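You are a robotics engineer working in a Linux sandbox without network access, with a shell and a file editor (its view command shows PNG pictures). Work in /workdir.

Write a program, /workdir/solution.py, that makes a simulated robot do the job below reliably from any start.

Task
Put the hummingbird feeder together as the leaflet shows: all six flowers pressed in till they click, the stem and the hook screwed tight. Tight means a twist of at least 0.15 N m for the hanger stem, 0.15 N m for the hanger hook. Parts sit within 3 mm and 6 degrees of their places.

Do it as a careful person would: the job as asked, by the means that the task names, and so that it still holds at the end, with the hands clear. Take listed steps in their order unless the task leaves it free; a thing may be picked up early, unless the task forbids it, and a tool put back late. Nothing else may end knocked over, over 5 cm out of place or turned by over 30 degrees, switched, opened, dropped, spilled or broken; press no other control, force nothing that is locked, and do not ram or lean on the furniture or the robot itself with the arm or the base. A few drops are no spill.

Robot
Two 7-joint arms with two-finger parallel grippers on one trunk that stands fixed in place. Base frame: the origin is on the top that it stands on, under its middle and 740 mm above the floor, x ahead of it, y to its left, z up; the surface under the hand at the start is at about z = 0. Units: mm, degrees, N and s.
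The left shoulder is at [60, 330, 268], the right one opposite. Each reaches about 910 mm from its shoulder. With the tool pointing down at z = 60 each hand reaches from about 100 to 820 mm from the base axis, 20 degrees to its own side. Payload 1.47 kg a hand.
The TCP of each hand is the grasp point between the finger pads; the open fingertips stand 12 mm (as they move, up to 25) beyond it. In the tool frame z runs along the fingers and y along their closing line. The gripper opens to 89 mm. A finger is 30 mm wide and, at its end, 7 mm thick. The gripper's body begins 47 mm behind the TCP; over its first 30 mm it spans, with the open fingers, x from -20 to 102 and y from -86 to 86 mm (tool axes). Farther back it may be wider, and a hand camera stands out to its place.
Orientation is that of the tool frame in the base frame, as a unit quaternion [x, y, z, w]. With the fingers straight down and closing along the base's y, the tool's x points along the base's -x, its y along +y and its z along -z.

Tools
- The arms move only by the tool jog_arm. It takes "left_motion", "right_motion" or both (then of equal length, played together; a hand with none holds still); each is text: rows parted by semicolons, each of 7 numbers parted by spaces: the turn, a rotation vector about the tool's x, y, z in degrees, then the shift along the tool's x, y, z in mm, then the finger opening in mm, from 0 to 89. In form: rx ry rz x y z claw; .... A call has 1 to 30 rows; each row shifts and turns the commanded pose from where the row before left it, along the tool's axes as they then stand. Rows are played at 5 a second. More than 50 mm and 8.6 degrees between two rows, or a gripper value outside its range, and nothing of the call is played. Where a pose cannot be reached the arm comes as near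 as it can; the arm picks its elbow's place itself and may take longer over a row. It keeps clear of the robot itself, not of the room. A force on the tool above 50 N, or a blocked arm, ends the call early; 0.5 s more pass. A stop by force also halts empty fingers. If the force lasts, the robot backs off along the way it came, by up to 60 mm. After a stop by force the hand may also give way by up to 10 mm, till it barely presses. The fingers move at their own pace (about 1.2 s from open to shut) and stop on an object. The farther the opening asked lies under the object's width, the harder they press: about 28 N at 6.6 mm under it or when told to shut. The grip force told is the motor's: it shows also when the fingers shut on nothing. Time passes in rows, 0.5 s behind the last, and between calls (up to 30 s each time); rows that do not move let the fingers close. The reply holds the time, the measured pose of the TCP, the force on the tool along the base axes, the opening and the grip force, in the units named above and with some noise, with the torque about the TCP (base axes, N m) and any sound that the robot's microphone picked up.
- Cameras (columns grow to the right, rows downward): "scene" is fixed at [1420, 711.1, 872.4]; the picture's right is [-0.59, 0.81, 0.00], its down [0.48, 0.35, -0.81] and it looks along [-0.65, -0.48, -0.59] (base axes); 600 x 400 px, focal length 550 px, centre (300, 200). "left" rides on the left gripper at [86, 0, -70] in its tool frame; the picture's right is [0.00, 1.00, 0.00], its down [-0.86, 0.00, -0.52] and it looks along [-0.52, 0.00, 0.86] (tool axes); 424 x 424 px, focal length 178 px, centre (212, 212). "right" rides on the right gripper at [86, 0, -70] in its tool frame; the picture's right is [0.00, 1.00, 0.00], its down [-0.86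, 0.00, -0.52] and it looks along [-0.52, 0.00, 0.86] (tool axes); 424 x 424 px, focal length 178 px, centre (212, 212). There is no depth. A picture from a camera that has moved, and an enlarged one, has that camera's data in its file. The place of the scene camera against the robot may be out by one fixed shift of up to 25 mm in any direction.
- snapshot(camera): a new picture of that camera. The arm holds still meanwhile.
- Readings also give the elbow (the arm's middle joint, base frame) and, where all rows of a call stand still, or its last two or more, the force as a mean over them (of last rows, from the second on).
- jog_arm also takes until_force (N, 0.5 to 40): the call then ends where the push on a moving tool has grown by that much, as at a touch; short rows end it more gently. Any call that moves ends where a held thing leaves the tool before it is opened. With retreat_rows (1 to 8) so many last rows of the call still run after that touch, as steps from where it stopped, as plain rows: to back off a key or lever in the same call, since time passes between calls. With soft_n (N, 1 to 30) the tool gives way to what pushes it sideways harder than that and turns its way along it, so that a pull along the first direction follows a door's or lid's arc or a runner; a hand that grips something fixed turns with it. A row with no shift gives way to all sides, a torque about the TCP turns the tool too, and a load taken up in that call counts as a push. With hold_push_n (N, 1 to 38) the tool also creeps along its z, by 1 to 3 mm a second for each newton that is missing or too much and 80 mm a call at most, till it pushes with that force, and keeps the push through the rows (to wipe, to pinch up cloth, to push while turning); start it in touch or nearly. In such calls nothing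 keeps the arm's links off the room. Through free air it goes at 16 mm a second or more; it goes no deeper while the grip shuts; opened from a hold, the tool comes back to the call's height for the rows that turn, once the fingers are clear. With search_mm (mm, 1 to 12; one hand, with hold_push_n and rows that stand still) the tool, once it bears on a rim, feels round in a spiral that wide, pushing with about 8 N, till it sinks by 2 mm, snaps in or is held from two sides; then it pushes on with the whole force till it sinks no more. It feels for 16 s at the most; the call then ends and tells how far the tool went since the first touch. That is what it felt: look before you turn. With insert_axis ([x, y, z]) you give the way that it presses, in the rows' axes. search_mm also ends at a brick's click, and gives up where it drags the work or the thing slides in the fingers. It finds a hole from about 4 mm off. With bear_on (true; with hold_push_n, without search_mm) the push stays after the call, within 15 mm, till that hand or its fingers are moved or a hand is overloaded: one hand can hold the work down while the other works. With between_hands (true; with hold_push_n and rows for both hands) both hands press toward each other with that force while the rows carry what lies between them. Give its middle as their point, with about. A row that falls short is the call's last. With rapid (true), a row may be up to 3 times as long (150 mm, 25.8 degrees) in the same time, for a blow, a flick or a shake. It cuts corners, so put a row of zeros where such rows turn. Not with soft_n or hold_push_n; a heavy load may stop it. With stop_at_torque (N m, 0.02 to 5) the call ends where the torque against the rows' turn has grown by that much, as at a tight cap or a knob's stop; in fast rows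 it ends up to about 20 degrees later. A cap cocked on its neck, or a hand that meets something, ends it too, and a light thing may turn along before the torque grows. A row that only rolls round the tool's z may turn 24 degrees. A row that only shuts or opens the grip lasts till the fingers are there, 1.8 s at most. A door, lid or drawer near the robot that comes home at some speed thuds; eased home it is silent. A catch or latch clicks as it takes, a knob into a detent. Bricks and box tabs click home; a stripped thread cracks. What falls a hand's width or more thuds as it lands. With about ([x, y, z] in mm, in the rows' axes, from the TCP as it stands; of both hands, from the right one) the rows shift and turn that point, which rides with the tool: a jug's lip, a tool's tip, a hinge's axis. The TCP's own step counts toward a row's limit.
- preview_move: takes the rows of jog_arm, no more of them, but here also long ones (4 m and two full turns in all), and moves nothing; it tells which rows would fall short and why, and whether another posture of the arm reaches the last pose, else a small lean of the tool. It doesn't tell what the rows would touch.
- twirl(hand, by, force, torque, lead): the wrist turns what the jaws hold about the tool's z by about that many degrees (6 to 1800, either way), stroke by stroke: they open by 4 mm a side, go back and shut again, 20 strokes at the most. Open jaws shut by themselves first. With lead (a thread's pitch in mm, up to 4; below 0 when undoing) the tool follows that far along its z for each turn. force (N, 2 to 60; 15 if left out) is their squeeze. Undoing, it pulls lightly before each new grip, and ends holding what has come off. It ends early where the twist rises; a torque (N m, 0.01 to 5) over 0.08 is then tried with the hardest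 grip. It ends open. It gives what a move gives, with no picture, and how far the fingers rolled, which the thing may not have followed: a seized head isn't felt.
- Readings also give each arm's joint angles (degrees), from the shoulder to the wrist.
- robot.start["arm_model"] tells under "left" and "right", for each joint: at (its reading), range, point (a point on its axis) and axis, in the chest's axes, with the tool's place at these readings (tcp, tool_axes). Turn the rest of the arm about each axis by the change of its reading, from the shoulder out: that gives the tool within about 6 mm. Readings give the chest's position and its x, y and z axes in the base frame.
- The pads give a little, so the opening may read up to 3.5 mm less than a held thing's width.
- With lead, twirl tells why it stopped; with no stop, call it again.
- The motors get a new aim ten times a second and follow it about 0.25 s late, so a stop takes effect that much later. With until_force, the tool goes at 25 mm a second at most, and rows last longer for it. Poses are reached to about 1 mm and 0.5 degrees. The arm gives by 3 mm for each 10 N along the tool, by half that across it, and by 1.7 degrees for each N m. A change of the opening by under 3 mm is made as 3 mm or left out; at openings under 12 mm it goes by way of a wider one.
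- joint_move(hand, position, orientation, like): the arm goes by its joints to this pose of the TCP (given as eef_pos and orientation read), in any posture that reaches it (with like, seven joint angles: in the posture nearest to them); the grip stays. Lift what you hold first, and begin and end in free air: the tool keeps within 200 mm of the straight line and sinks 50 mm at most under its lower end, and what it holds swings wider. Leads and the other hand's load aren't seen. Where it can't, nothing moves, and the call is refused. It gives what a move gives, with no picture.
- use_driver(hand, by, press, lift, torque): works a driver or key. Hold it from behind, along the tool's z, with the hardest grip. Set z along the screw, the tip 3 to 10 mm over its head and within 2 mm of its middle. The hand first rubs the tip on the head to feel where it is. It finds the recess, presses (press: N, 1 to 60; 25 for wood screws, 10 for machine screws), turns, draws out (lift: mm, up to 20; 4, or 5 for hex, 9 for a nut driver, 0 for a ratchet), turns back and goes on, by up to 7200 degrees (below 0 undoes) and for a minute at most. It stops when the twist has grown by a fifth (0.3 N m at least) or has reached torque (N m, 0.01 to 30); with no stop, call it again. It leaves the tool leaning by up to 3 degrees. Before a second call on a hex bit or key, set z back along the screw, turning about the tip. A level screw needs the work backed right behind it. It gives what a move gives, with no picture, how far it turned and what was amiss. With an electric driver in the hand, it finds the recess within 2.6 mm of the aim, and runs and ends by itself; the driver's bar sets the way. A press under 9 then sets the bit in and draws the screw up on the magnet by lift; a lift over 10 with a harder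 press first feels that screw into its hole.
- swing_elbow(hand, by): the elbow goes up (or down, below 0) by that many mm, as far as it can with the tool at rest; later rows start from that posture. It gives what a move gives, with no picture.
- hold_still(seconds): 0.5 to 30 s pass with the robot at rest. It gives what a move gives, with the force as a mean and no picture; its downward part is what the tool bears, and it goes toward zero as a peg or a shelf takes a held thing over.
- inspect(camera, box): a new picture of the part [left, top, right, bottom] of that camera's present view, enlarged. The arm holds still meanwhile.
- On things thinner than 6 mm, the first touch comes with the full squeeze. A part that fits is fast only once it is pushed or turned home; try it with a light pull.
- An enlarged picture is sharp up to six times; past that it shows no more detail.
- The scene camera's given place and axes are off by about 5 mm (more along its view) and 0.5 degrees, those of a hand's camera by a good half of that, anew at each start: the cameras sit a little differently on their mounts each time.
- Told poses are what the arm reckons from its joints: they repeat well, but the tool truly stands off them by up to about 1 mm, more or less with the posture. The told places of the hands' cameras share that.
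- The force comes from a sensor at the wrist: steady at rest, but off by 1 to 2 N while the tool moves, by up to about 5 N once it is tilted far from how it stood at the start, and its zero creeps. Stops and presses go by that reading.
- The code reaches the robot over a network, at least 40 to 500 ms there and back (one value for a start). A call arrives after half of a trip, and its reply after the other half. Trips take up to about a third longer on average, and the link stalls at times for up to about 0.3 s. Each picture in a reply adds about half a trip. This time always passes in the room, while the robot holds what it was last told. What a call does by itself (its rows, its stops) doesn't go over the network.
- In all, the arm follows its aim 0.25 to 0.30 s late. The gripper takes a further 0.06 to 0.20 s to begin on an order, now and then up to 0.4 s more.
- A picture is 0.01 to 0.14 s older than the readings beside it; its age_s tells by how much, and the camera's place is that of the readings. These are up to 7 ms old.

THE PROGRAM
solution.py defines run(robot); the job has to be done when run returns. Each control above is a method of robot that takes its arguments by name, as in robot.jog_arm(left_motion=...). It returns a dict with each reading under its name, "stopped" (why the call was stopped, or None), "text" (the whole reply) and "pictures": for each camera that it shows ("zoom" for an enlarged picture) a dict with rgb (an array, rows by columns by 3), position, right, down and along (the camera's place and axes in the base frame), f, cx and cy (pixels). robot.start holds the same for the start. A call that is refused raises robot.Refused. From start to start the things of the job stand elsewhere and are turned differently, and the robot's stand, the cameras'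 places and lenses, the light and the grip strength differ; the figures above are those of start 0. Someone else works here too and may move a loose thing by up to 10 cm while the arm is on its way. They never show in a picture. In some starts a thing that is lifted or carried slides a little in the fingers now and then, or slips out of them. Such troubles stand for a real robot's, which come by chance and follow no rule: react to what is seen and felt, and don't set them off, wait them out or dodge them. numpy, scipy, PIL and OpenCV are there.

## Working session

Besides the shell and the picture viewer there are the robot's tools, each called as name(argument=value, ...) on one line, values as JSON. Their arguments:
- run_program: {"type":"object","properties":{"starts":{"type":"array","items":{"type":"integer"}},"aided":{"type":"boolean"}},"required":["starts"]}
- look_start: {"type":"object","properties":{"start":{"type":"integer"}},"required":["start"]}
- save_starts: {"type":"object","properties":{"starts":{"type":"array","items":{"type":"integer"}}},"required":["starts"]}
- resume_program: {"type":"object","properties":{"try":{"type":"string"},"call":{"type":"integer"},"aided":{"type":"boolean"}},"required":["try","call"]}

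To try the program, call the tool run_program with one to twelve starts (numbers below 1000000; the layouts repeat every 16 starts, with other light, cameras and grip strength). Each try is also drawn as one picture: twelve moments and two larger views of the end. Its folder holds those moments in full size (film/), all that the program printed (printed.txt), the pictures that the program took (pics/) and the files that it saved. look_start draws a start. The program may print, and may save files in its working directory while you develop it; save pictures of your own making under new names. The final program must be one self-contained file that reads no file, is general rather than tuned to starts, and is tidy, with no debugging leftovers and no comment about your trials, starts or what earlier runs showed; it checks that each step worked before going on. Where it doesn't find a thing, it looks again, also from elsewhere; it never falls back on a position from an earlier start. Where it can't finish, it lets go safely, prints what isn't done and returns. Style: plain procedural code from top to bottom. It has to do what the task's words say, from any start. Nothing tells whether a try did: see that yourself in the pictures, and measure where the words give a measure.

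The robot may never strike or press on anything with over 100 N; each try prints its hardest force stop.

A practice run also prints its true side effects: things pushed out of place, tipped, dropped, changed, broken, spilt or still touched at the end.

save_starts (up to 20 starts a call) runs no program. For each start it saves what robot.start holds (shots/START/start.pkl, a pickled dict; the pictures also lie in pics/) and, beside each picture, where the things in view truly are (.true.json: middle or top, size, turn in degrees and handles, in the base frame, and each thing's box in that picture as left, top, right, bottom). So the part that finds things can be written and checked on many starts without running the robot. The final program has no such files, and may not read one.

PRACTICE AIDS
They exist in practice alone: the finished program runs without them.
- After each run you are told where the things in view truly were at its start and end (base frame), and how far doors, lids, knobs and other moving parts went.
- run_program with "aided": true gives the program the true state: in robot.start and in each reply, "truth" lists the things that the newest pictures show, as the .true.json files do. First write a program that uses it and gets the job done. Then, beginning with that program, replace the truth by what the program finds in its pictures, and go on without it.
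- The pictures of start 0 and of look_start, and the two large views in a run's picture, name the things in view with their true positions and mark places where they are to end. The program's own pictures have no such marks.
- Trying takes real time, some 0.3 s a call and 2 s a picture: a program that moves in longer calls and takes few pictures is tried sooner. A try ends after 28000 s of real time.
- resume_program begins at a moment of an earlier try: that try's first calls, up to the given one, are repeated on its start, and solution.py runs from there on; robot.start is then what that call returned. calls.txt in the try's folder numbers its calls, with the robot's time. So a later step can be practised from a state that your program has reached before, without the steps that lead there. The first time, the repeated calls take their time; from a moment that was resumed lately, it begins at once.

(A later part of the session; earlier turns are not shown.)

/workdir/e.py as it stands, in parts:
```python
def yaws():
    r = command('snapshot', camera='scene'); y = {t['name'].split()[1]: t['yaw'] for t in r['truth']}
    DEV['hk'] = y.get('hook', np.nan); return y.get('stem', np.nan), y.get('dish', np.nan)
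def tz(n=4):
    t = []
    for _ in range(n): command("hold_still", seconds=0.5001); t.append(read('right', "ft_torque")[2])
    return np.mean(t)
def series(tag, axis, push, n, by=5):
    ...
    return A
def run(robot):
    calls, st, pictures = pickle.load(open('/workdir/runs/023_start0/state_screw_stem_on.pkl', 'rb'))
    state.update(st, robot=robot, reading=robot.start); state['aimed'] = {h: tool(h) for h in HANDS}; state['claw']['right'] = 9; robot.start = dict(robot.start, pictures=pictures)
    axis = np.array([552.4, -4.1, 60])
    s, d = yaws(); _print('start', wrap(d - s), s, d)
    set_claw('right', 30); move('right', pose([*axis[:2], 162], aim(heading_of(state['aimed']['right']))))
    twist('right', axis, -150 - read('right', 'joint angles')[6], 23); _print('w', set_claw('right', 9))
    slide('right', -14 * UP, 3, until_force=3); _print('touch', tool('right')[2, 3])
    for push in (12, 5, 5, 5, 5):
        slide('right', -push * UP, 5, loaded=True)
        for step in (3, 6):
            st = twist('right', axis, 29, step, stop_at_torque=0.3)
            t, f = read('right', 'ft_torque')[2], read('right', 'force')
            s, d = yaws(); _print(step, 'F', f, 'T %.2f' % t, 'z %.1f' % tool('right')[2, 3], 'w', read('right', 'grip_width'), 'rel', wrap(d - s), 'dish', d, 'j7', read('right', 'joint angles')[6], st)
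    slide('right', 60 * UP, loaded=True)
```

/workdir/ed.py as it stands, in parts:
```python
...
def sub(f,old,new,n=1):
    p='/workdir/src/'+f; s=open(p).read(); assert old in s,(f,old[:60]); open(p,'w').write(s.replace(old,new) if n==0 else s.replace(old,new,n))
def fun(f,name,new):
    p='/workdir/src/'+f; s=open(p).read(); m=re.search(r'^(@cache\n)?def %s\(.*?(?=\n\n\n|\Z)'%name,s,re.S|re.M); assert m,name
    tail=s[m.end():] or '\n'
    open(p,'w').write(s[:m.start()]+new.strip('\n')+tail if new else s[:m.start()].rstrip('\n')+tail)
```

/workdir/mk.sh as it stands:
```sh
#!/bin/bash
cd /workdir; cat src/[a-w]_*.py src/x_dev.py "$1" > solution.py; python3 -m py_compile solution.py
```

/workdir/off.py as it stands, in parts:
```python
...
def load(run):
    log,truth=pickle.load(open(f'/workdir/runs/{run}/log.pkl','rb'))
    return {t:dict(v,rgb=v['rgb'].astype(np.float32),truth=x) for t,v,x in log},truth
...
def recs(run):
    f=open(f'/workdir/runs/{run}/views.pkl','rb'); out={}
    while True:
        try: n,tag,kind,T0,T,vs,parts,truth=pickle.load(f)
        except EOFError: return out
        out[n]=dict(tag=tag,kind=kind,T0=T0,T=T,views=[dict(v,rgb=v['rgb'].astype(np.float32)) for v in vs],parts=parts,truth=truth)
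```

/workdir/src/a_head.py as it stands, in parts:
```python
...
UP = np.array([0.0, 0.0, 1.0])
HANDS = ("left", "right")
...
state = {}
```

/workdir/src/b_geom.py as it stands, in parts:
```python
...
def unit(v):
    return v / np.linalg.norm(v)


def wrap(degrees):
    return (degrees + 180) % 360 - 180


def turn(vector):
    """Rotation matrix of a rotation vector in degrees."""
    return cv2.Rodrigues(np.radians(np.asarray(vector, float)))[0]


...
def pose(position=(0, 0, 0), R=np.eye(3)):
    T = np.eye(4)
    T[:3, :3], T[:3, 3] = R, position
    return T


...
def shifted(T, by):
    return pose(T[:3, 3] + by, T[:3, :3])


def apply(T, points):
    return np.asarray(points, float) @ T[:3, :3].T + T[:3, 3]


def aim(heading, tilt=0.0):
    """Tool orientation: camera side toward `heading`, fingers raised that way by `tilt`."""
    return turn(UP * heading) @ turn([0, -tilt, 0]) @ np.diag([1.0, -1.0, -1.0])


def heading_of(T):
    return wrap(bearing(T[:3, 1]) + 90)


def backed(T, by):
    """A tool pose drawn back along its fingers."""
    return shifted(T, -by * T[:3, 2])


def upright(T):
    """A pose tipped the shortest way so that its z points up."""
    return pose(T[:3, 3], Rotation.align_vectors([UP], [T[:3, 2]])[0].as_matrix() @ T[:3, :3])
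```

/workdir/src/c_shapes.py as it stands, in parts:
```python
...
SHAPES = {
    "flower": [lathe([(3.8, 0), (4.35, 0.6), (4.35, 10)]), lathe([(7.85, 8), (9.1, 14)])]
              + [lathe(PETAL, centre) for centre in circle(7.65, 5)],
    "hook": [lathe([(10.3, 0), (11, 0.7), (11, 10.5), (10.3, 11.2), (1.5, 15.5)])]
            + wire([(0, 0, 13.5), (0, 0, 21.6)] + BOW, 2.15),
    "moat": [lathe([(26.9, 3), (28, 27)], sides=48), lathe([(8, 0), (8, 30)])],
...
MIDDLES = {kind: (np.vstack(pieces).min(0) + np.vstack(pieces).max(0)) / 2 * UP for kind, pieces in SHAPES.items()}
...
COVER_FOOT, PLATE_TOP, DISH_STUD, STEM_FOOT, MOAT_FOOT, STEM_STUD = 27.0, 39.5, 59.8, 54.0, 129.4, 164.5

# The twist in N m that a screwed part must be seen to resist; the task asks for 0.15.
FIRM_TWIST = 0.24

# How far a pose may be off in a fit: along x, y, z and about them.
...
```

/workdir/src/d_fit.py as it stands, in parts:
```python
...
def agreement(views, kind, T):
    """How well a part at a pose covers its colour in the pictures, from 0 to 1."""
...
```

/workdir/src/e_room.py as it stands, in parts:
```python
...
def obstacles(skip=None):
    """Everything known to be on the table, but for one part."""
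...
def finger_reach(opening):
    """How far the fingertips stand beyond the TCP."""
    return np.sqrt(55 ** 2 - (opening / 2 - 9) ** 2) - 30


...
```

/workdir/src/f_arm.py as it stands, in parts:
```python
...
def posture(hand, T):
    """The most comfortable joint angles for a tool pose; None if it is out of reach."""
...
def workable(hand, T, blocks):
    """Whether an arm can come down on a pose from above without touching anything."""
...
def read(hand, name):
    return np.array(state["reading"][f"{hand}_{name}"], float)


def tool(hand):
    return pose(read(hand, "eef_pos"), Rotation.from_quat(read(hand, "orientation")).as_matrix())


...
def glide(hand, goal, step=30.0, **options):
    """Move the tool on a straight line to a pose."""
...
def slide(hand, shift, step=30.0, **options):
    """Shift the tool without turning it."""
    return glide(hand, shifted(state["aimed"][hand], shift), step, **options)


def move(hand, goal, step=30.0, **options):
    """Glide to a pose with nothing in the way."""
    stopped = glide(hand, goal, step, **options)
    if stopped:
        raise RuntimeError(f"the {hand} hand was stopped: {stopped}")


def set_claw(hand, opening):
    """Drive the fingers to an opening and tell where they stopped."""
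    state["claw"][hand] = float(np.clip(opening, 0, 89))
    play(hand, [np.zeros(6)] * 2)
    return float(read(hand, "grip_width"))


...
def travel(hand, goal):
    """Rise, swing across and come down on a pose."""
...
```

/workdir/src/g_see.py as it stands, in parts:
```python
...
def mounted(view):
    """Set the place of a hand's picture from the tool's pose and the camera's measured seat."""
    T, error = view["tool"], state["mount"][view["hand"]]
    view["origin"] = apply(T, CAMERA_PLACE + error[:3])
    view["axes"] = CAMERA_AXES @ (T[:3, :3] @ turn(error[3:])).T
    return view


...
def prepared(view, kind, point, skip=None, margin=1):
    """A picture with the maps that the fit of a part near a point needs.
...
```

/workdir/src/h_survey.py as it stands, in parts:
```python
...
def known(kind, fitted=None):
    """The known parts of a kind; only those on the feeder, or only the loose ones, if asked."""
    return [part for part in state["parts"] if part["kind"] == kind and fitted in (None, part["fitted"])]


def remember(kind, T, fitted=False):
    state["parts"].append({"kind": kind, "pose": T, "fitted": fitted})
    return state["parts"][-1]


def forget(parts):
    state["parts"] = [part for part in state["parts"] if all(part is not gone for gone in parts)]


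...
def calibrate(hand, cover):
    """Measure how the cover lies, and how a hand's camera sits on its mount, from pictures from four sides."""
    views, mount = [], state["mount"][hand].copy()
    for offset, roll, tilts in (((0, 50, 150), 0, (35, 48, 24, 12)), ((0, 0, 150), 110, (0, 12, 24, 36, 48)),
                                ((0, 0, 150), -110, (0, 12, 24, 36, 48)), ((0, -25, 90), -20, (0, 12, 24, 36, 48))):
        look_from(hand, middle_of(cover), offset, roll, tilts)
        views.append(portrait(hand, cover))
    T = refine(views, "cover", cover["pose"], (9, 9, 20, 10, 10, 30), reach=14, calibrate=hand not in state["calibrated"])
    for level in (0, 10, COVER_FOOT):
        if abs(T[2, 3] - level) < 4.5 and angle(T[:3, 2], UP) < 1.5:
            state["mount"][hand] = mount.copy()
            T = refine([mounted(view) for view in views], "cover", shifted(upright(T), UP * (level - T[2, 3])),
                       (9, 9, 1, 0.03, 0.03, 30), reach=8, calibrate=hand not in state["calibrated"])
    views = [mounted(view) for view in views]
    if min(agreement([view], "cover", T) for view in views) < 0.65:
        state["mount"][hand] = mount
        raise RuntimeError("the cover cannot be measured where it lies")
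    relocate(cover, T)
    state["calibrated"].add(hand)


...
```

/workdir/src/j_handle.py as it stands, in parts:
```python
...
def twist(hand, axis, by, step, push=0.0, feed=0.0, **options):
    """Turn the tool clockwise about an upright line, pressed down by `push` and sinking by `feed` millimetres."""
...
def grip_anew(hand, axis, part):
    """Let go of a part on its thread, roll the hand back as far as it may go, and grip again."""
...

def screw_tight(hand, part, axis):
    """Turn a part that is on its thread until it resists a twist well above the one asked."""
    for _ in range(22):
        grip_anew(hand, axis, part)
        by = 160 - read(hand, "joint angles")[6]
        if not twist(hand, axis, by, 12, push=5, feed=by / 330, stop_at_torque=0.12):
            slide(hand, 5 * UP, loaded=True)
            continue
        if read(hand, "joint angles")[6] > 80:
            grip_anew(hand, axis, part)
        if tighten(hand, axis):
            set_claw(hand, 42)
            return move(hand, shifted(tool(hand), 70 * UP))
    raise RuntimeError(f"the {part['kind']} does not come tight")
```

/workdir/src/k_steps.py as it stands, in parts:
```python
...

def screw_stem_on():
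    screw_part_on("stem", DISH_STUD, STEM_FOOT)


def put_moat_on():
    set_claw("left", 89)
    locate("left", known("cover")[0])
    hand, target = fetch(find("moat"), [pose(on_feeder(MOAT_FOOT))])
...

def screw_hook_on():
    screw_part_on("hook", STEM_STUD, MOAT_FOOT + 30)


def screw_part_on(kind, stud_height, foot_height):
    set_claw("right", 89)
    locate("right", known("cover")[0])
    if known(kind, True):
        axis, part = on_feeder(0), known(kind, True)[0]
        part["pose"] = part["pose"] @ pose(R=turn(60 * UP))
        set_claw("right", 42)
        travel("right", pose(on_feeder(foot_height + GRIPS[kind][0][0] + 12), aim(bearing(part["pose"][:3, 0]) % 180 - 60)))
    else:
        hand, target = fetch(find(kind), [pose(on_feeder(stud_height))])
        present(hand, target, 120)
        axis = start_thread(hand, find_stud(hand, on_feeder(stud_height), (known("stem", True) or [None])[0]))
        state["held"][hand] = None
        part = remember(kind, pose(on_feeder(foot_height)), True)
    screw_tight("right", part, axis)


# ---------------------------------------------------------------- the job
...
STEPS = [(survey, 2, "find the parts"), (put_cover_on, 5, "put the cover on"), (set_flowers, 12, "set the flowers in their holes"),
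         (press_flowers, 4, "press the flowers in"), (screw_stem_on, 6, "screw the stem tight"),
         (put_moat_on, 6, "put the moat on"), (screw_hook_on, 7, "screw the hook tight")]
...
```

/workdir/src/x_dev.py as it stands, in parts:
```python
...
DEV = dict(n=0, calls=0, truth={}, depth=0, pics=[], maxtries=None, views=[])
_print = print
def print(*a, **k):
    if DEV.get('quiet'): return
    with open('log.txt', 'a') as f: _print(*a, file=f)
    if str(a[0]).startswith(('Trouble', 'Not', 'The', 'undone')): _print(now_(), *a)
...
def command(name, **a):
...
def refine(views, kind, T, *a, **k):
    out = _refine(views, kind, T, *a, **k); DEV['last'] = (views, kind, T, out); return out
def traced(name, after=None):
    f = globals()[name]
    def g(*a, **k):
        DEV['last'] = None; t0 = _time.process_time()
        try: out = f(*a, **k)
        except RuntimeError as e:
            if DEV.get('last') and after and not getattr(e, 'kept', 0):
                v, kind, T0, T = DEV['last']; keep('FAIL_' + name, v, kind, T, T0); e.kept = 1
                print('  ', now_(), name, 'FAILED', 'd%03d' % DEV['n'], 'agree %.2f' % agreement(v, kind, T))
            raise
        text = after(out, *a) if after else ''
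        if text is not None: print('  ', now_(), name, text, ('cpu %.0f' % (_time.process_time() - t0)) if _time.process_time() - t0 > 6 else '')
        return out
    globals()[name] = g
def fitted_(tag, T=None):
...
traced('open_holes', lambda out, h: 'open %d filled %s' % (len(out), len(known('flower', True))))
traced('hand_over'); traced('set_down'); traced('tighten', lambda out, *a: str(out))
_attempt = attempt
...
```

resume_program(try="023_start0", call=155, aided=true)

```text
start 0: the program ran to its end; ended at 327 s after 32 calls; force stops 1, the hardest at 51 N; side effects: none; picture: runs/029_start0/film.png
truly, at the start (base frame, mm): feeder dish middle [552.0, -6.0, 30.0], turned 171.0 degrees; feeder cover middle [634.0, -293.0, 24.0], turned 106.0 degrees; ant moat middle [480.0, 296.0, 25.0], turned 151.0 degrees; feeder flower middle [600.0, 166.0, 22.0], turned 27.0 degrees; feeder flower middle [569.0, 440.0, 22.0], turned 136.0 degrees; feeder flower middle [364.0, 298.0, 22.0], turned 148.0 degrees; feeder flower middle [365.0, 194.0, 19.0], turned 84.0 degrees; feeder flower middle [446.0, 147.0, 9.0], turned -106.0 degrees; feeder flower middle [664.0, 431.0, 22.0], turned 134.0 degrees; hanger stem middle [450.0, 220.0, 65.0], turned 90.0 degrees; hanger hook middle [690.0, 279.0, 12.0], turned -108.0 degrees; feeder leaflet middle [202.0, 8.0, 133.0], turned 81.0 degrees; white peg board middle [520.0, 305.0, 12.0], turned 90.0 degrees
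truly, at the end (base frame, mm): feeder dish middle [563.0, 3.0, 30.0], turned 123.0 degrees; feeder cover middle [563.0, 3.0, 41.0], turned 87.0 degrees; ant moat middle [480.0, 296.0, 25.0], turned 151.0 degrees; feeder flower middle [600.0, 166.0, 22.0], turned 27.0 degrees; feeder flower middle [569.0, 440.0, 22.0], turned 136.0 degrees; feeder flower middle [364.0, 298.0, 22.0], turned 148.0 degrees; feeder flower middle [365.0, 194.0, 19.0], turned 84.0 degrees; feeder flower middle [446.0, 147.0, 9.0], turned -106.0 degrees; feeder flower middle [664.0, 431.0, 22.0], turned 134.0 degrees; hanger stem middle [563.0, 3.0, 109.0], turned 167.0 degrees; hanger hook middle [690.0, 279.0, 12.0], turned -108.0 degrees; feeder leaflet middle [202.0, 8.0, 133.0], turned 81.0 degrees; white peg board middle [520.0, 305.0, 12.0], turned 90.0 degrees; white cutting board middle [537.0, -344.0, 5.0], turned 95.0 degrees
start -51.0 178.0 127.0
w 9.1
touch 153.8
3 F [-0.8 -6.2 17.3] T 0.07 z 154.3 w 9.9 rel -49.0 dish 127.0 j7 -104.7 None
6 F [-2.8 -5.8 17. ] T 0.04 z 153.9 w 8.4 rel -45.0 dish 126.0 j7 -77.5 None
3 F [-5.  -6.3 24. ] T 0.08 z 154.3 w 8.4 rel -45.0 dish 125.0 j7 -49.8 None
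6 F [-6.1 -3.4 23.5] T 0.04 z 154.1 w 8.4 rel -45.0 dish 124.0 j7 -23.3 None
3 F [-6.2 -2.4 29.9] T 0.06 z 154.0 w 8.7 rel -45.0 dish 124.0 j7 4.2 None
6 F [ 0.6  2.1 26.6] T 0.06 z 154.1 w 8.7 rel -45.0 dish 124.0 j7 31.7 None
3 F [-1.4 -3.3 35.4] T 0.07 z 154.0 w 9.1 rel -44.0 dish 124.0 j7 58.0 None
6 F [ -3.5 -10.5  37.6] T 0.16 z 153.8 w 8.7 rel -44.0 dish 124.0 j7 84.7 None
3 F [-1.5 -1.3  2.9] T 0.02 z 154.1 w 8.4 rel -45.0 dish 123.0 j7 98.6 stopped in row 8 (right hand): the force on the tool passed its limit at 51 N (the readings are from after the stop); the commanded pose is now the measured one
6 F [-0.8  1.2  2.8] T 0.01 z 154.1 w 8.0 rel -44.0 dish 123.0 j7 126.4 None
```

```bash
cd /workdir
python3 - <<'EOF'
s=open('/workdir/e.py').read()
s=s[:s.index('def run(robot)')]
s+='''def where():
    r = command('snapshot', camera='scene'); return [t['centre'][:2] for t in r['truth'] if 'dish' in t['name']]
def run(robot):
    calls, st, pictures = pickle.load(open('/workdir/runs/023_start0/state_screw_stem_on.pkl', 'rb'))
    state.update(st, robot=robot, reading=robot.start); state['aimed'] = {h: tool(h) for h in HANDS}; state['claw']['right'] = 9; robot.start = dict(robot.start, pictures=pictures)
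    axis = np.array([552.4, -4.1, 60])
    s, d = yaws(); _print('start', wrap(d - s), s, d, where())
    set_claw('right', 30); move('right', pose([*axis[:2], 162], aim(heading_of(state['aimed']['right']))))
    twist('right', axis, -150 - read('right', 'joint angles')[6], 23); _print('w', set_claw('right', 15))
    slide('right', -14 * UP, 3, until_force=3); _print('touch', tool('right')[2, 3])
    for push in (10, 4, 3):
        slide('right', -push * UP, 5, loaded=True)
        for step in (3, 5, 8):
            st = twist('right', axis, 29, step, stop_at_torque=0.3)
            t, f = read('right', 'ft_torque')[2], read('right', 'force')
            s, d = yaws(); _print(step, 'F', f, 'T %.2f' % t, 'z %.1f' % tool('right')[2, 3], 'w', read('right', 'grip_width'), 'rel', wrap(d - s), 'dish', d, where(), 'j7', read('right', 'joint angles')[6], st)
    slide('right', 60 * UP, loaded=True)
'''
open('/workdir/e.py','w').write(s)
EOF
./mk.sh e.py
```

```text
(no output)
```

resume_program(try="023_start0", call=155, aided=true)

```text
start 0: the program ran to its end; ended at 324 s after 38 calls; force stops 0; side effects: none; picture: runs/030_start0/film.png
truly, at the start (base frame, mm): feeder dish middle [552.0, -6.0, 30.0], turned 171.0 degrees; feeder cover middle [634.0, -293.0, 24.0], turned 106.0 degrees; ant moat middle [480.0, 296.0, 25.0], turned 151.0 degrees; feeder flower middle [600.0, 166.0, 22.0], turned 27.0 degrees; feeder flower middle [569.0, 440.0, 22.0], turned 136.0 degrees; feeder flower middle [364.0, 298.0, 22.0], turned 148.0 degrees; feeder flower middle [365.0, 194.0, 19.0], turned 84.0 degrees; feeder flower middle [446.0, 147.0, 9.0], turned -106.0 degrees; feeder flower middle [664.0, 431.0, 22.0], turned 134.0 degrees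; hanger stem middle [450.0, 220.0, 65.0], turned 90.0 degrees; hanger hook middle [690.0, 279.0, 12.0], turned -108.0 degrees; feeder leaflet middle [202.0, 8.0, 133.0], turned 81.0 degrees; white peg board middle [520.0, 305.0, 12.0], turned 90.0 degrees
truly, at the end (base frame, mm): feeder dish middle [554.0, 1.0, 30.0], turned 123.0 degrees; feeder cover middle [554.0, 1.0, 41.0], turned 87.0 degrees; ant moat middle [480.0, 296.0, 25.0], turned 151.0 degrees; feeder flower middle [600.0, 166.0, 22.0], turned 27.0 degrees; feeder flower middle [569.0, 440.0, 22.0], turned 136.0 degrees; feeder flower middle [364.0, 298.0, 22.0], turned 148.0 degrees; feeder flower middle [365.0, 194.0, 19.0], turned 84.0 degrees; feeder flower middle [446.0, 147.0, 9.0], turned -106.0 degrees; feeder flower middle [664.0, 431.0, 22.0], turned 134.0 degrees; hanger stem middle [554.0, 1.0, 109.0], turned 154.0 degrees; hanger hook middle [690.0, 279.0, 12.0], turned -108.0 degrees; feeder leaflet middle [202.0, 8.0, 133.0], turned 81.0 degrees; white peg board middle [520.0, 305.0, 12.0], turned 90.0 degrees; white cutting board middle [537.0, -344.0, 5.0], turned 95.0 degrees
start -51.0 178.0 127.0 [[552.0, -5.0]]
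w 14.4
touch 154.4
3 F [ 2.5 -4.2 13.3] T 0.06 z 154.2 w 14.8 rel -50.0 dish 127.0 [[552.0, -5.0]] j7 -104.7 None
5 F [ 0.9 -5.6 13.7] T 0.07 z 154.2 w 14.8 rel -45.0 dish 126.0 [[552.0, -4.0]] j7 -77.1 None
8 F [-1.7 -5.2 14. ] T 0.07 z 154.2 w 14.8 rel -43.0 dish 125.0 [[552.0, -2.0]] j7 -49.9 None
3 F [-6.2 -3.4 19.3] T 0.08 z 153.5 w 15.6 rel -43.0 dish 123.0 [[553.0, 0.0]] j7 -23.3 None
5 F [-2.  -0.2 17.9] T -0.02 z 153.7 w 15.2 rel -41.0 dish 123.0 [[554.0, 1.0]] j7 4.4 None
8 F [-5.2 -0.5 18.8] T -0.07 z 153.5 w 16.7 rel -35.0 dish 123.0 [[554.0, 1.0]] j7 31.9 None
3 F [-2.6 -0.1 21.4] T 0.07 z 153.6 w 16.0 rel -32.0 dish 123.0 [[554.0, 1.0]] j7 58.2 None
5 F [-1.2 -2.2 22.5] T 0.07 z 153.8 w 15.6 rel -31.0 dish 123.0 [[554.0, 1.0]] j7 85.1 None
8 F [-4.8 -5.4 24.6] T 0.06 z 153.6 w 15.6 rel -31.0 dish 123.0 [[554.0, 1.0]] j7 112.4 None
```

```bash
cd /workdir
python3 - <<'EOF'
s=open('/workdir/e.py').read()
s=s[:s.index('def run(robot)')]
s+='''def run(robot):
    calls, st, pictures = pickle.load(open('/workdir/runs/023_start0/state_screw_stem_on.pkl', 'rb'))
    state.update(st, robot=robot, reading=robot.start); state['aimed'] = {h: tool(h) for h in HANDS}; state['claw']['right'] = 9; robot.start = dict(robot.start, pictures=pictures)
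    axis = np.array([552.4, -4.1, 60])
    s, d = yaws(); _print('start', wrap(d - s), s, d, where())
    set_claw('right', 36); move('right', shifted(tool('right'), 70 * UP))
    forget(known('stem', False)); blocks = obstacles()
    ok = []
    for tilt, heading in product((-36, 60), range(0, 360, 15)):
        R = aim(heading, tilt); corner = R @ [15 * -np.sign(tilt), 0, finger_reach(25.6)]
        out = unit(R[:, 2] * [1, 1, 0])
        T = pose(axis * [1, 1, 0] + 56.5 * UP + (6 if tilt > 0 else 0) * out - corner, R)
        turned = lambda T, by: pose(axis, turn(-UP * by)) @ shifted(T, -axis)
        if all(workable('right', X, blocks) for X in (T, backed(T, 60), turned(T, 45))): ok.append((tilt, heading, T, posture('right', T)))
    for o in ok: _print(o[0], o[1], o[3])
    tilt, heading, T, _ = min(ok, key=lambda o: (-o[0], abs(o[3][4])))
    remember('stem', pose(axis * [1, 1, 0] + STEM_FOOT * UP), True)
    travel('right', backed(T, 70)); move('right', backed(T, 5), 15); _print(glide('right', T, 3, until_force=5), set_claw('right', 0), DEV['calls'])
    command('inspect', camera='scene', box=[200, 150, 340, 260]); command('snapshot', camera='right')
    _print('F0', read('right', 'force'), read('right', 'ft_torque'))
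    for push in (6, 0, 3, 0, 2, 0):
        st = twist('right', axis, 7, 3, push=push, stop_at_torque=0.3)
        t, f = state['reading']['right_ft_torque'], read('right', 'force')
        s, d = yaws(); _print('F', f, 'T', t, 'z %.1f' % tool('right')[2, 3], 'w', read('right', 'grip_width'), 'rel', wrap(d - s), 'dish', d, where(), st)
'''
open('/workdir/e.py','w').write(s)
EOF
./mk.sh e.py
```

```text
(no output)
```

resume_program(try="023_start0", call=155, aided=true)

```text
start 0: the program ran to its end; ended at 314 s after 29 calls; force stops 0; side effects: hf cover is still touched; hf stem is still touched; picture: runs/031_start0/film.png
truly, at the start (base frame, mm): feeder dish middle [552.0, -6.0, 30.0], turned 171.0 degrees; feeder cover middle [634.0, -293.0, 24.0], turned 106.0 degrees; ant moat middle [480.0, 296.0, 25.0], turned 151.0 degrees; feeder flower middle [600.0, 166.0, 22.0], turned 27.0 degrees; feeder flower middle [569.0, 440.0, 22.0], turned 136.0 degrees; feeder flower middle [364.0, 298.0, 22.0], turned 148.0 degrees; feeder flower middle [365.0, 194.0, 19.0], turned 84.0 degrees; feeder flower middle [446.0, 147.0, 9.0], turned -106.0 degrees; feeder flower middle [664.0, 431.0, 22.0], turned 134.0 degrees; hanger stem middle [450.0, 220.0, 65.0], turned 90.0 degrees; hanger hook middle [690.0, 279.0, 12.0], turned -108.0 degrees; feeder leaflet middle [202.0, 8.0, 133.0], turned 81.0 degrees; white peg board middle [520.0, 305.0, 12.0], turned 90.0 degrees
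truly, at the end (base frame, mm): feeder dish middle [554.0, -5.0, 30.0], turned 119.0 degrees; feeder cover middle [555.0, -5.0, 41.0], turned 83.0 degrees; ant moat middle [480.0, 296.0, 25.0], turned 151.0 degrees; feeder flower middle [600.0, 166.0, 22.0], turned 27.0 degrees; feeder flower middle [569.0, 440.0, 22.0], turned 136.0 degrees; feeder flower middle [364.0, 298.0, 22.0], turned 148.0 degrees; feeder flower middle [365.0, 194.0, 19.0], turned 84.0 degrees; feeder flower middle [446.0, 147.0, 9.0], turned -106.0 degrees; feeder flower middle [664.0, 431.0, 22.0], turned 134.0 degrees; hanger stem middle [554.0, -5.0, 109.0], turned 166.0 degrees; hanger hook middle [690.0, 279.0, 12.0], turned -108.0 degrees; white peg board middle [520.0, 305.0, 12.0], turned 90.0 degrees; white cutting board middle [537.0, -344.0, 5.0], turned 95.0 degrees; feeder leaflet middle [202.0, 8.0, 133.0], turned 81.0 degrees
start -51.0 178.0 127.0 [[552.0, -5.0]]
-36 135 [ 45.6  34.   -0.6  98.7 -44.3  56.5 -61.7]
-36 150 [ 43.8  28.9  -0.8 108.  -52.3  44.7 -68. ]
-36 165 [ 40.6  25.3  -1.  114.8 -61.2  32.7 -74.1]
-36 180 [ 36.4  23.3  -1.3 119.1 -70.8  20.5 -80.4]
-36 195 [ 32.   23.3  -2.2 120.3 -79.9   8.1 -87.5]
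-36 225 [ 29.6  24.2  10.9 120.5  79.2  -0.4  93.8]
-36 240 [ 32.7  23.1   1.6 120.   75.2  14.8  83.6]
-36 270 [ 24.5  27.1   0.9 111.4  56.3  39.2  70.8]
-36 285 [ 22.1  31.5   0.7 103.3  47.9  51.1  64.6]
-36 300 [21.  37.1  0.6 93.  40.4 62.8 58.3]
-36 315 [21.  43.8  0.5 80.8 33.6 74.5 51.6]
-36 330 [22.1 51.3  0.4 66.8 27.5 86.2 44.5]
60 0 [  44.6   24.8   -1.5  123.8 -114.9   40.4  147.2]
60 75 [  19.7   26.7    1.3  121.   102.8   45.6 -143.2]
60 120 [  12.8   48.     0.8   84.4   56.7   80.8 -134.1]
60 135 [  13.7   59.9    0.7   62.8   47.8   95.8 -133.2]
60 345 [ 49.3  28.9  -1.2 117.6 -93.4  50.3 140.6]
None 25.1 9
F0 [-0.1 -3.8  2.1] [ 0.2 -0.2 -0.3]
F [-2.1 -4.4 10.4] T [0.09, -0.18, -0.12] z 81.5 w 25.5 rel -48.0 dish 125.0 [[553.0, -4.0]] None
F [-0.4 -2.5  8.8] T [0.08, -0.18, -0.11] z 80.6 w 25.5 rel -48.0 dish 122.0 [[554.0, -4.0]] None
F [-0.3 -2.3 11. ] T [0.09, -0.09, 0.03] z 79.1 w 25.5 rel -48.0 dish 121.0 [[554.0, -4.0]] None
F [-1.7 -1.5 11.2] T [0.12, -0.18, -0.11] z 79.2 w 25.5 rel -48.0 dish 120.0 [[554.0, -4.0]] None
F [-2.1 -0.3 13.7] T [0.17, -0.09, -0.04] z 78.9 w 24.7 rel -48.0 dish 120.0 [[554.0, -4.0]] None
F [-1.5 -0.4 13.4] T [0.15, -0.12, 0.05] z 78.8 w 24.3 rel -47.0 dish 119.0 [[554.0, -5.0]] None
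```

```bash
cd /workdir
cat off.py; cat t12.py | head -40; grep -h calibrate runs/02[13]_*/log.txt | cut -c1-200
```

```text
import glob,pickle,time,sys,json
for f in sorted(glob.glob('/workdir/src/[a-x]_*.py')): exec(compile(open(f).read(),f,'exec'))
def load(run):
    log,truth=pickle.load(open(f'/workdir/runs/{run}/log.pkl','rb'))
    return {t:dict(v,rgb=v['rgb'].astype(np.float32),truth=x) for t,v,x in log},truth
def tile(ims,cols,name='v/a.png',size=None):
    ims=[np.clip(i,0,255).astype(np.uint8) for i in ims]
    ims=[np.dstack([i]*3) if i.ndim==2 else i for i in ims]
    if size: ims=[cv2.resize(i,(size,size*i.shape[0]//i.shape[1]),interpolation=cv2.INTER_AREA) for i in ims]
    h=max(i.shape[0] for i in ims); w=max(i.shape[1] for i in ims); rows=-(-len(ims)//cols)
    out=np.zeros((rows*h,cols*w,3),np.uint8)
    for k,i in enumerate(ims): out[k//cols*h:k//cols*h+i.shape[0],k%cols*w:k%cols*w+i.shape[1]]=i
    Image.fromarray(out).save('/workdir/'+name)
RUNS=sorted(p.split('/')[-2] for p in glob.glob('/workdir/runs/01[89]_*/log.pkl'))
def prep(r):
    L,T=load(r); state.update(white={h:np.ones(3) for h in HANDS},score={},fixtures={},mount={h:np.zeros(6) for h in HANDS})
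    balance(L['A']); balance(L['C'])
    for v in L.values(): v['rgb']=(v['rgb']/state['white'][v['hand']]).astype(np.float32)
    try:
        state['mount']['left']=pickle.load(open('/workdir/v/mounts.pkl','rb'))[0][r].copy()
        for v in L.values(): mounted(v)
    except Exception: pass
    return L,T
def draw(v,kind,T):
    im=v['rgb'].copy()
    for q in np.round(outline(v,SHAPES[kind],T)[1]).astype(int): im[q[1]-1:q[1]+1,q[0]-1:q[0]+1]=(0,0,255)
    for q in np.round(v.get('marks',[])).astype(int): im[q[1]-2:q[1]+2,q[0]-2:q[0]+2]=(0,255,255)
    return im
_print0=_print; print=_print; DEV['quiet']=True
def recs(run):
    f=open(f'/workdir/runs/{run}/views.pkl','rb'); out={}
    while True:
        try: n,tag,kind,T0,T,vs,parts,truth=pickle.load(f)
        except EOFError: return out
        out[n]=dict(tag=tag,kind=kind,T0=T0,T=T,views=[dict(v,rgb=v['rgb'].astype(np.float32)) for v in vs],parts=parts,truth=truth)
exec(open('/workdir/off.py').read())
ims=[]
for run,ns in(('020_start8',(50,58,60,67)),('020_start12',(41,47,54))):
    R=recs(run)
    for n in ns:
        r=R[n]; state['parts']=[]; T=pose(r['T'][:3,3]+[2,2,0]); v=prepared(r['views'][0],'cover',T[:3,3])
        T=refine([v],'cover',square_up(v,T),STANDING,reach=10); T=refine([v],'cover',square_up(v,T),STANDING,reach=3); out=[]
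        im=draw(v,'cover',T); im[v['hidden']>0]*=.7
        for hole in apply(T,circle(54.1,6)+12.5*UP):
            fl=prepared(v,'flower',hole); F=max([refine([fl],'flower',pose(hole-7*UP,turn(UP*roll)),(3,3,.02,.02,.02,30),reach=5) for roll in(0,24,48)],key=lambda F:agreement([fl],'flower',F))
            out.append('%.2f/%.1f'%(agreement([fl],'flower',F),span(F[:3,3],hole)))
        print(n,'%.2f'%agreement([v],'cover',T),len(v['marks']),len(v['heads']),out); ims.append(im)
tile(ims,4)
   [c25 t40] calibrate right [-1.6, -0.68, 0.1, 0.06, -0.18, 0.25] d002 cover [634.2, -293.1, 11.6] tilt 0.0 agree 0.96 moved [-2.2  0.7  1.6] 
   [c58 t94] calibrate left [0.67, 1.17, -0.06, -0.07, 0.52, 0.42] d008 cover [553.0, -5.3, 29.4] tilt 0.0 agree 0.95 moved [ 2.2 -2.3  1. ] 
   [c25 t45] calibrate right [0.36, 1.8, 2.57, 0.38, -0.07, 0.27] d002 cover [552.0, -496.9, 12.9] tilt 0.0 agree 0.94 moved [ 1.1 -0.6  2.9] 
   [c58 t104] calibrate left [-0.67, 0.96, 2.76, -0.33, 0.1, -0.22] d008 cover [509.8, -104.6, 28.8] tilt 0.0 agree 0.98 moved [-0.5 -2.2 -0.6] 
   [c25 t44] calibrate right [1.54, 2.08, -5.11, -0.02, 0.13, 0.09] d002 cover [592.8, -281.3, 12.2] tilt 0.0 agree 0.95 moved [ 1.4 -2.2  2.2] 
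   [c25 t38] calibrate right [3.73, -0.75, -3.47, -0.23, -0.12, -0.1] d002 cover [620.0, -445.1, 13.5] tilt 0.0 agree 0.92 moved [ 2.7 -1.1  3.5] 
   [c67 t99] calibrate left [1.89, -2.12, -4.35, -0.17, -0.33, -0.25] d008 cover [636.4, -146.8, 29.7] tilt 0.0 agree 0.92 moved [-0.1  1.8 -0.3] 
   [c23 t44] calibrate right [-2.02, 1.97, 3.09, 0.31, -0.15, -0.03] d002 cover [430.9, -422.8, 11.2] tilt 0.0 agree 0.86 moved [-1.7 -0.7  1.2] 
   [c56 t105] calibrate left [-1.08, 1.02, 4.0, 0.51, -0.03, 0.45] d008 cover [488.7, -118.0, 27.6] tilt 0.0 agree 0.98 moved [ 2.   1.  -0.6] 
   [c25 t45] calibrate right [-2.01, 1.71, 5.47, 0.02, -0.02, 0.43] d002 cover [680.1, -356.2, 11.7] tilt 0.0 agree 0.94 moved [ 0.1 -1.2  1.7] 
   [c25 t40] calibrate right [0.03, 0.66, 2.26, 0.27, -0.16, 0.93] d002 cover [576.1, -441.8, 11.0] tilt 0.0 agree 0.90 moved [1.  1.6 1. ] 
   [c58 t91] calibrate left [0.46, -1.29, 4.47, -0.35, -0.39, 0.95] d008 cover [558.1, -70.8, 26.2] tilt 0.0 agree 0.93 moved [ 1.6  1.4 -1.6] 
   [c25 t45] calibrate right [0.62, -0.98, 5.59, 0.22, -0.04, 0.13] d002 cover [607.6, -365.3, 12.3] tilt 0.0 agree 0.94 moved [2.8 2.  2.3] 
   [c58 t102] calibrate left [3.51, 0.06, 0.19, -0.15, -0.29, 0.11] d008 cover [588.5, -141.0, 27.7] tilt 0.0 agree 0.90 moved [ 1.5 -1.8 -1.4] 
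   [c27 t42] calibrate right [-1.78, -0.28, -0.2, 0.23, -0.11, 0.07] d002 cover [634.4, -293.1, 11.8] tilt 0.0 agree 0.96 moved [0.  0.  1.8] 
   [c62 t96] calibrate left [1.25, 0.74, -0.76, 0.07, 0.35, -0.28] d008 cover [551.5, -4.5, 30.0] tilt 0.0 agree 0.96 moved [ 0. -0.  3.] 
   [c27 t43] calibrate right [1.64, 1.45, -4.88, -0.06, 0.06, -0.26] d002 cover [593.1, -281.6, 12.0] tilt 0.0 agree 0.95 moved [0. 0. 2.] 
   [c62 t97] calibrate left [-0.25, 3.33, -3.04, -0.4, -0.32, -0.08] d008 cover [577.2, -42.0, 28.4] tilt 0.0 agree 0.95 moved [-0.  -0.   1.4] 
   [c25 t47] calibrate right [-1.66, 2.21, 3.47, 0.29, -0.23, 0.13] d002 cover [431.0, -422.6, 11.1] tilt 0.0 agree 0.85 moved [0.  0.  1.1] 
   [c60 t108] calibrate left [-0.73, 0.17, 2.98, 0.43, -0.08, 0.27] d008 cover [489.4, -117.5, 28.7] tilt 0.0 agree 0.98 moved [ 0.  -0.   1.7] 
   [c27 t45] calibrate right [-1.67, 1.62, 4.18, 0.17, -0.05, 0.13] d002 cover [679.9, -356.0, 12.8] tilt 0.0 agree 0.94 moved [0.  0.  2.8] 
   [c62 t99] calibrate left [-0.4, -0.85, -2.24, 0.19, 0.07, 0.01] d008 cover [530.0, -102.7, 29.7] tilt 0.0 agree 0.94 moved [ 0.  -0.   2.7] 
```

```bash
cd /workdir && cat > t14.py <<'EOF'
exec(open('/workdir/off.py').read())
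from multiprocessing import Pool
def one(run):
    R=recs(run); out=[]
    cal=[r for r in R.values() if r['tag'].startswith('cal') and r['views'][0]['hand']=='left']
    if not cal: return None
    r=cal[0]
    for zs in (1,0.15,0.02):
        state.update(parts=[],mount={h:np.zeros(6) for h in HANDS})
        T=shifted(upright(r['T']),UP*(27-r['T'][2,3]))
        vs=[prepared(mounted(dict(v)),'cover',T[:3,3]) for v in r['views']]
        T=refine(vs,'cover',T,(9,9,zs,.03,.03,30),reach=8,calibrate=True)
        errs=[]
        for e in R.values():
            if e['tag'] in('exam_flower','exam_moat','exam_stem','exam_hook') and e['views'][0]['hand']=='left' and len(errs)<9:
                state['parts']=e['parts'][:-1]; k=e['kind']; mid=apply(e['T'],MIDDLES[k])
                v2=[prepared(mounted(dict(v)),'moat' if k=='moat' else 'flower',mid) for v in e['views']]
                F=refine(v2,k,e['T'],reach=4); mid=apply(F,MIDDLES[k])
                c=[t for t in e['truth'] if k in t['name']]
                if c and k in('flower','moat'):
                    t=min(c,key=lambda t:np.linalg.norm(mid-t['centre'])); errs.append(mid-t['centre'])
        errs=np.array(errs).reshape(-1,3)
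        out.append('zs %.2f z %.1f mount %s ag %.3f err mean %s rms xy %.2f'%(zs,T[2,3],state['mount']['left'].round(1),agreement([mounted(v) for v in vs],'cover',T),errs.mean(0),np.sqrt((errs[:,:2]**2).sum(1).mean())))
    return run+'\n  '+'\n  '.join(out)
with Pool(8) as p:
    for o in p.map(one,['021_start0','021_start12','021_start3','021_start5','021_start8','021_start9','020_start8','020_start12']):
        if o: print(o)
EOF
nproc; time python3 t14.py
```

```text
2
021_start0
  zs 1.00 z 29.2 mount [ 0.6  1.3  0.1 -0.1  0.5  0.5] ag 0.954 err mean [-0.1 -0.2  0.9] rms xy 0.70
  zs 0.15 z 27.3 mount [-0.2  2.6  1.6 -0.2  0.7  1.6] ag 0.954 err mean [-0.1 -0.1 -0.7] rms xy 0.89
  zs 0.02 z 27.0 mount [-0.4  2.8  1.8 -0.2  0.8  1.8] ag 0.954 err mean [-0.1 -0.1 -1. ] rms xy 0.93
021_start12
  zs 1.00 z 28.5 mount [-0.8  1.1  2.9 -0.3  0.1 -0.1] ag 0.977 err mean [0.1 0.1 0.5] rms xy 0.41
  zs 0.15 z 27.3 mount [-1.5  2.   3.9 -0.4  0.3  0.7] ag 0.977 err mean [ 0.1  0.  -0.5] rms xy 0.41
  zs 0.02 z 27.0 mount [-1.6  2.2  4.1 -0.4  0.3  0.8] ag 0.977 err mean [ 0.1  0.  -0.7] rms xy 0.42
021_start3
  zs 1.00 z 28.9 mount [ 1.6 -1.7 -3.7 -0.2 -0.3  0. ] ag 0.925 err mean [-0.3 -1.   1.3] rms xy 1.24
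  zs 0.15 z 27.1 mount [ 1.2 -1.  -2.  -0.3 -0.2  0.7] ag 0.924 err mean [-0.3 -0.9 -0.2] rms xy 1.20
  zs 0.02 z 27.0 mount [ 1.1 -1.  -1.9 -0.3 -0.2  0.7] ag 0.924 err mean [-0.3 -0.9 -0.3] rms xy 1.20
021_start5
  zs 1.00 z 27.4 mount [-1.1  1.1  4.2  0.5 -0.   0.5] ag 0.981 err mean [ 1.6 -0.6 -0.3] rms xy 3.24
  zs 0.15 z 27.1 mount [-1.3  1.4  4.4  0.5  0.   0.8] ag 0.981 err mean [ 1.6 -0.6 -0.5] rms xy 3.19
  zs 0.02 z 27.0 mount [-1.4  1.5  4.5  0.5  0.   0.8] ag 0.981 err mean [ 1.6 -0.6 -0.6] rms xy 3.20
021_start8
  zs 1.00 z 26.1 mount [ 0.4 -1.2  4.5 -0.4 -0.4  1. ] ag 0.931 err mean [ 0.3  0.4 -1.9] rms xy 0.77
  zs 0.15 z 26.9 mount [ 0.7 -1.7  4.  -0.3 -0.5  0.6] ag 0.931 err mean [ 0.3  0.4 -1.3] rms xy 0.78
  zs 0.02 z 27.0 mount [ 0.8 -1.8  3.9 -0.3 -0.5  0.5] ag 0.931 err mean [ 0.3  0.4 -1.2] rms xy 0.79
021_start9
  zs 1.00 z 27.3 mount [ 3.4  0.3  0.5 -0.2 -0.3  0.3] ag 0.904 err mean [ 0.3 -0.  -0.5] rms xy 0.71
  zs 0.15 z 27.0 mount [ 3.3  0.4  0.8 -0.2 -0.2  0.4] ag 0.904 err mean [ 0.3 -0.  -0.7] rms xy 0.72
  zs 0.02 z 27.0 mount [ 3.3  0.4  0.8 -0.2 -0.2  0.4] ag 0.904 err mean [ 0.3 -0.  -0.8] rms xy 0.73
020_start8
  zs 1.00 z 27.1 mount [ 0.1 -2.   3.3 -0.3 -0.3  0.3] ag 0.932 err mean [ 0.3  0.4 -0.9] rms xy 0.83
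  zs 0.15 z 27.0 mount [ 0.1 -1.9  3.3 -0.3 -0.3  0.4] ag 0.932 err mean [ 0.3  0.4 -1. ] rms xy 0.82
  zs 0.02 z 27.0 mount [ 0.1 -1.9  3.4 -0.3 -0.3  0.4] ag 0.932 err mean [ 0.3  0.4 -1. ] rms xy 0.82
020_start12
  zs 1.00 z 28.6 mount [-0.8  1.4  2.8 -0.1  0.2 -0.5] ag 0.977 err mean [-0.1 -0.  -0.1] rms xy 0.50
  zs 0.15 z 27.2 mount [-1.5  2.3  3.8 -0.2  0.3  0.3] ag 0.976 err mean [-0.1 -0.1 -1.2] rms xy 0.49
  zs 0.02 z 27.0 mount [-1.6  2.5  4.  -0.2  0.4  0.5] ag 0.976 err mean [-0.1 -0.1 -1.4] rms xy 0.50
real	0m16.896s
user	0m30.809s
sys	0m2.302s
```

```bash
cd /workdir && cat > /tmp/p.py <<'EOF'
import sys; sys.path.insert(0,'/workdir')
from ed import *
sub('h_survey.py','(9, 9, 1, 0.03, 0.03, 30)','(9, 9, 0.15, 0.03, 0.03, 30)')
sub('c_shapes.py','''# The twist in N m that a screwed part must be seen to resist; the task asks for 0.15.
FIRM_TWIST = 0.24
''','''HOOK_FOOT, HOOK_TOP = 159.4, 212.3

# For each screwed part, the twist in N m that it must resist in the grip, and the millimetres of push
# that keep the feeder from turning meanwhile. The grip slips on the stem, so the fingertips finish it.
# The hook's twist, well above the 0.15 asked, also passes through the stem and so proves both.
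TIGHTENING = {"stem": (0.11, 7), "hook": (0.24, 16)}
''')
sub('c_shapes.py','164.5\n\nHOOK_FOOT','164.5\nHOOK_FOOT')
fun('j_handle.py','tighten','''
def tighten(hand, axis, torque, push):
    """Bear down and turn slowly; tell whether the part resisted with the torque asked."""
    slide(hand, -push * UP, 6, loaded=True)
    if twist(hand, axis, 70, 2.5, stop_at_torque=torque):
        return True
    slide(hand, push * UP, loaded=True)
    return False
''')
fun('j_handle.py','screw_tight','''
def screw_tight(hand, part, axis):
    """Run a part down its thread, stroke by stroke, until it is seated and tight."""
    for _ in range(22):
        grip_anew(hand, axis, part)
        by = 160 - read(hand, "joint angles")[6]
        if not twist(hand, axis, by, 12, push=5, feed=by / 330, stop_at_torque=0.1):
            slide(hand, 5 * UP, loaded=True)
            continue
        grip_anew(hand, axis, part)
        if tighten(hand, axis, *TIGHTENING[part["kind"]]):
            return
    raise RuntimeError(f"the {part['kind']} does not come tight")


def rest_on(hand, axis, height, opening):
    """Let go of a screwed part and set the fingertips on top of it, to feel that it is all the way down."""
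    set_claw(hand, 42)
    seated = axis * [1, 1, 0] + UP * (height + finger_reach(opening))
    move(hand, pose(seated + 9 * UP, aim(heading_of(state["aimed"][hand]))))
    twist(hand, axis, min(0, -read(hand, "joint angles")[6]), 23)
    set_claw(hand, opening)
    if not slide(hand, -15 * UP, 3, until_force=3) or abs(tool(hand)[2, 3] - seated[2]) > 2.5:
        raise RuntimeError("the screwed part is not felt at its height")
''')
fun('k_steps.py','screw_stem_on','''
def screw_stem_on():
    axis = screw_part_on("stem", DISH_STUD, STEM_FOOT)
    rest_on("right", axis, MOAT_FOOT, 15)
    twist("right", axis, 130, 8, push=13)
    slide("right", 75 * UP, 15)
''')
fun('k_steps.py','screw_hook_on','''
def screw_hook_on():
    axis = screw_part_on("hook", STEM_STUD, HOOK_FOOT)
    rest_on("right", axis, HOOK_TOP, 0)
    slide("right", 30 * UP, 15)
''')
sub('k_steps.py','''    screw_tight("right", part, axis)
''','''    screw_tight("right", part, axis)
    return axis
''')
sub('k_steps.py','''def screw_part_on(kind, stud_height, foot_height):
''','''def screw_part_on(kind, stud_height, foot_height):
    """Fetch a part and screw it down on its stud, or go on with it if it is already there; return its axis."""
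''')
sub('x_dev.py',"traced('hand_over');","""def yaws():
    if not DEV['truth']: return ''
    r = command('snapshot', camera='scene'); y = {t['name'].split()[1]: t['yaw'] for t in r['truth']}
    return 'dish %s stem rel %s hook rel %s' % (y.get('dish'), wrap(y.get('dish', np.nan) - y.get('stem', np.nan)), wrap(y.get('stem', np.nan) - y.get('hook', np.nan)))
traced('rest_on', lambda out, h, *a: 'z %.1f %s' % (tool(h)[2, 3], yaws()))
traced('screw_stem_on', lambda out: yaws())
traced('hand_over');""")
sub('x_dev.py',"traced('tighten', lambda out, *a: str(out))","traced('tighten', lambda out, *a: str(out) + ' ' + yaws())\nSTEPS = [(globals()[s.__name__], n, t) for s, n, t in STEPS]")
sub('x_dev.py',"    globals()[name] = g","    g.__name__ = name; globals()[name] = g")
EOF
python3 /tmp/p.py && echo "DEV['maxtries']=5" > e.py && ./mk.sh e.py && sed -n '/^# Heights/,/^# How far/p' src/c_shapes.py; python3 - <<'EOF'
exec(open('/workdir/off.py').read())
print(np.vstack(SHAPES['hook'])[:,2].max())
EOF
```

```text
# Heights on the finished feeder, above the table.
COVER_FOOT, PLATE_TOP, DISH_STUD, STEM_FOOT, MOAT_FOOT, STEM_STUD = 27.0, 39.5, 59.8, 54.0, 129.4, 164.5
HOOK_FOOT, HOOK_TOP = 159.4, 212.3

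# For each screwed part, the twist in N m that it must resist in the grip, and the millimetres of push
# that keep the feeder from turning meanwhile. The grip slips on the stem, so the fingertips finish it.
# The hook's twist, well above the 0.15 asked, also passes through the stem and so proves both.
TIGHTENING = {"stem": (0.11, 7), "hook": (0.24, 16)}

# How far a pose may be off in a fit: along x, y, z and about them.
52.75563525444988
```

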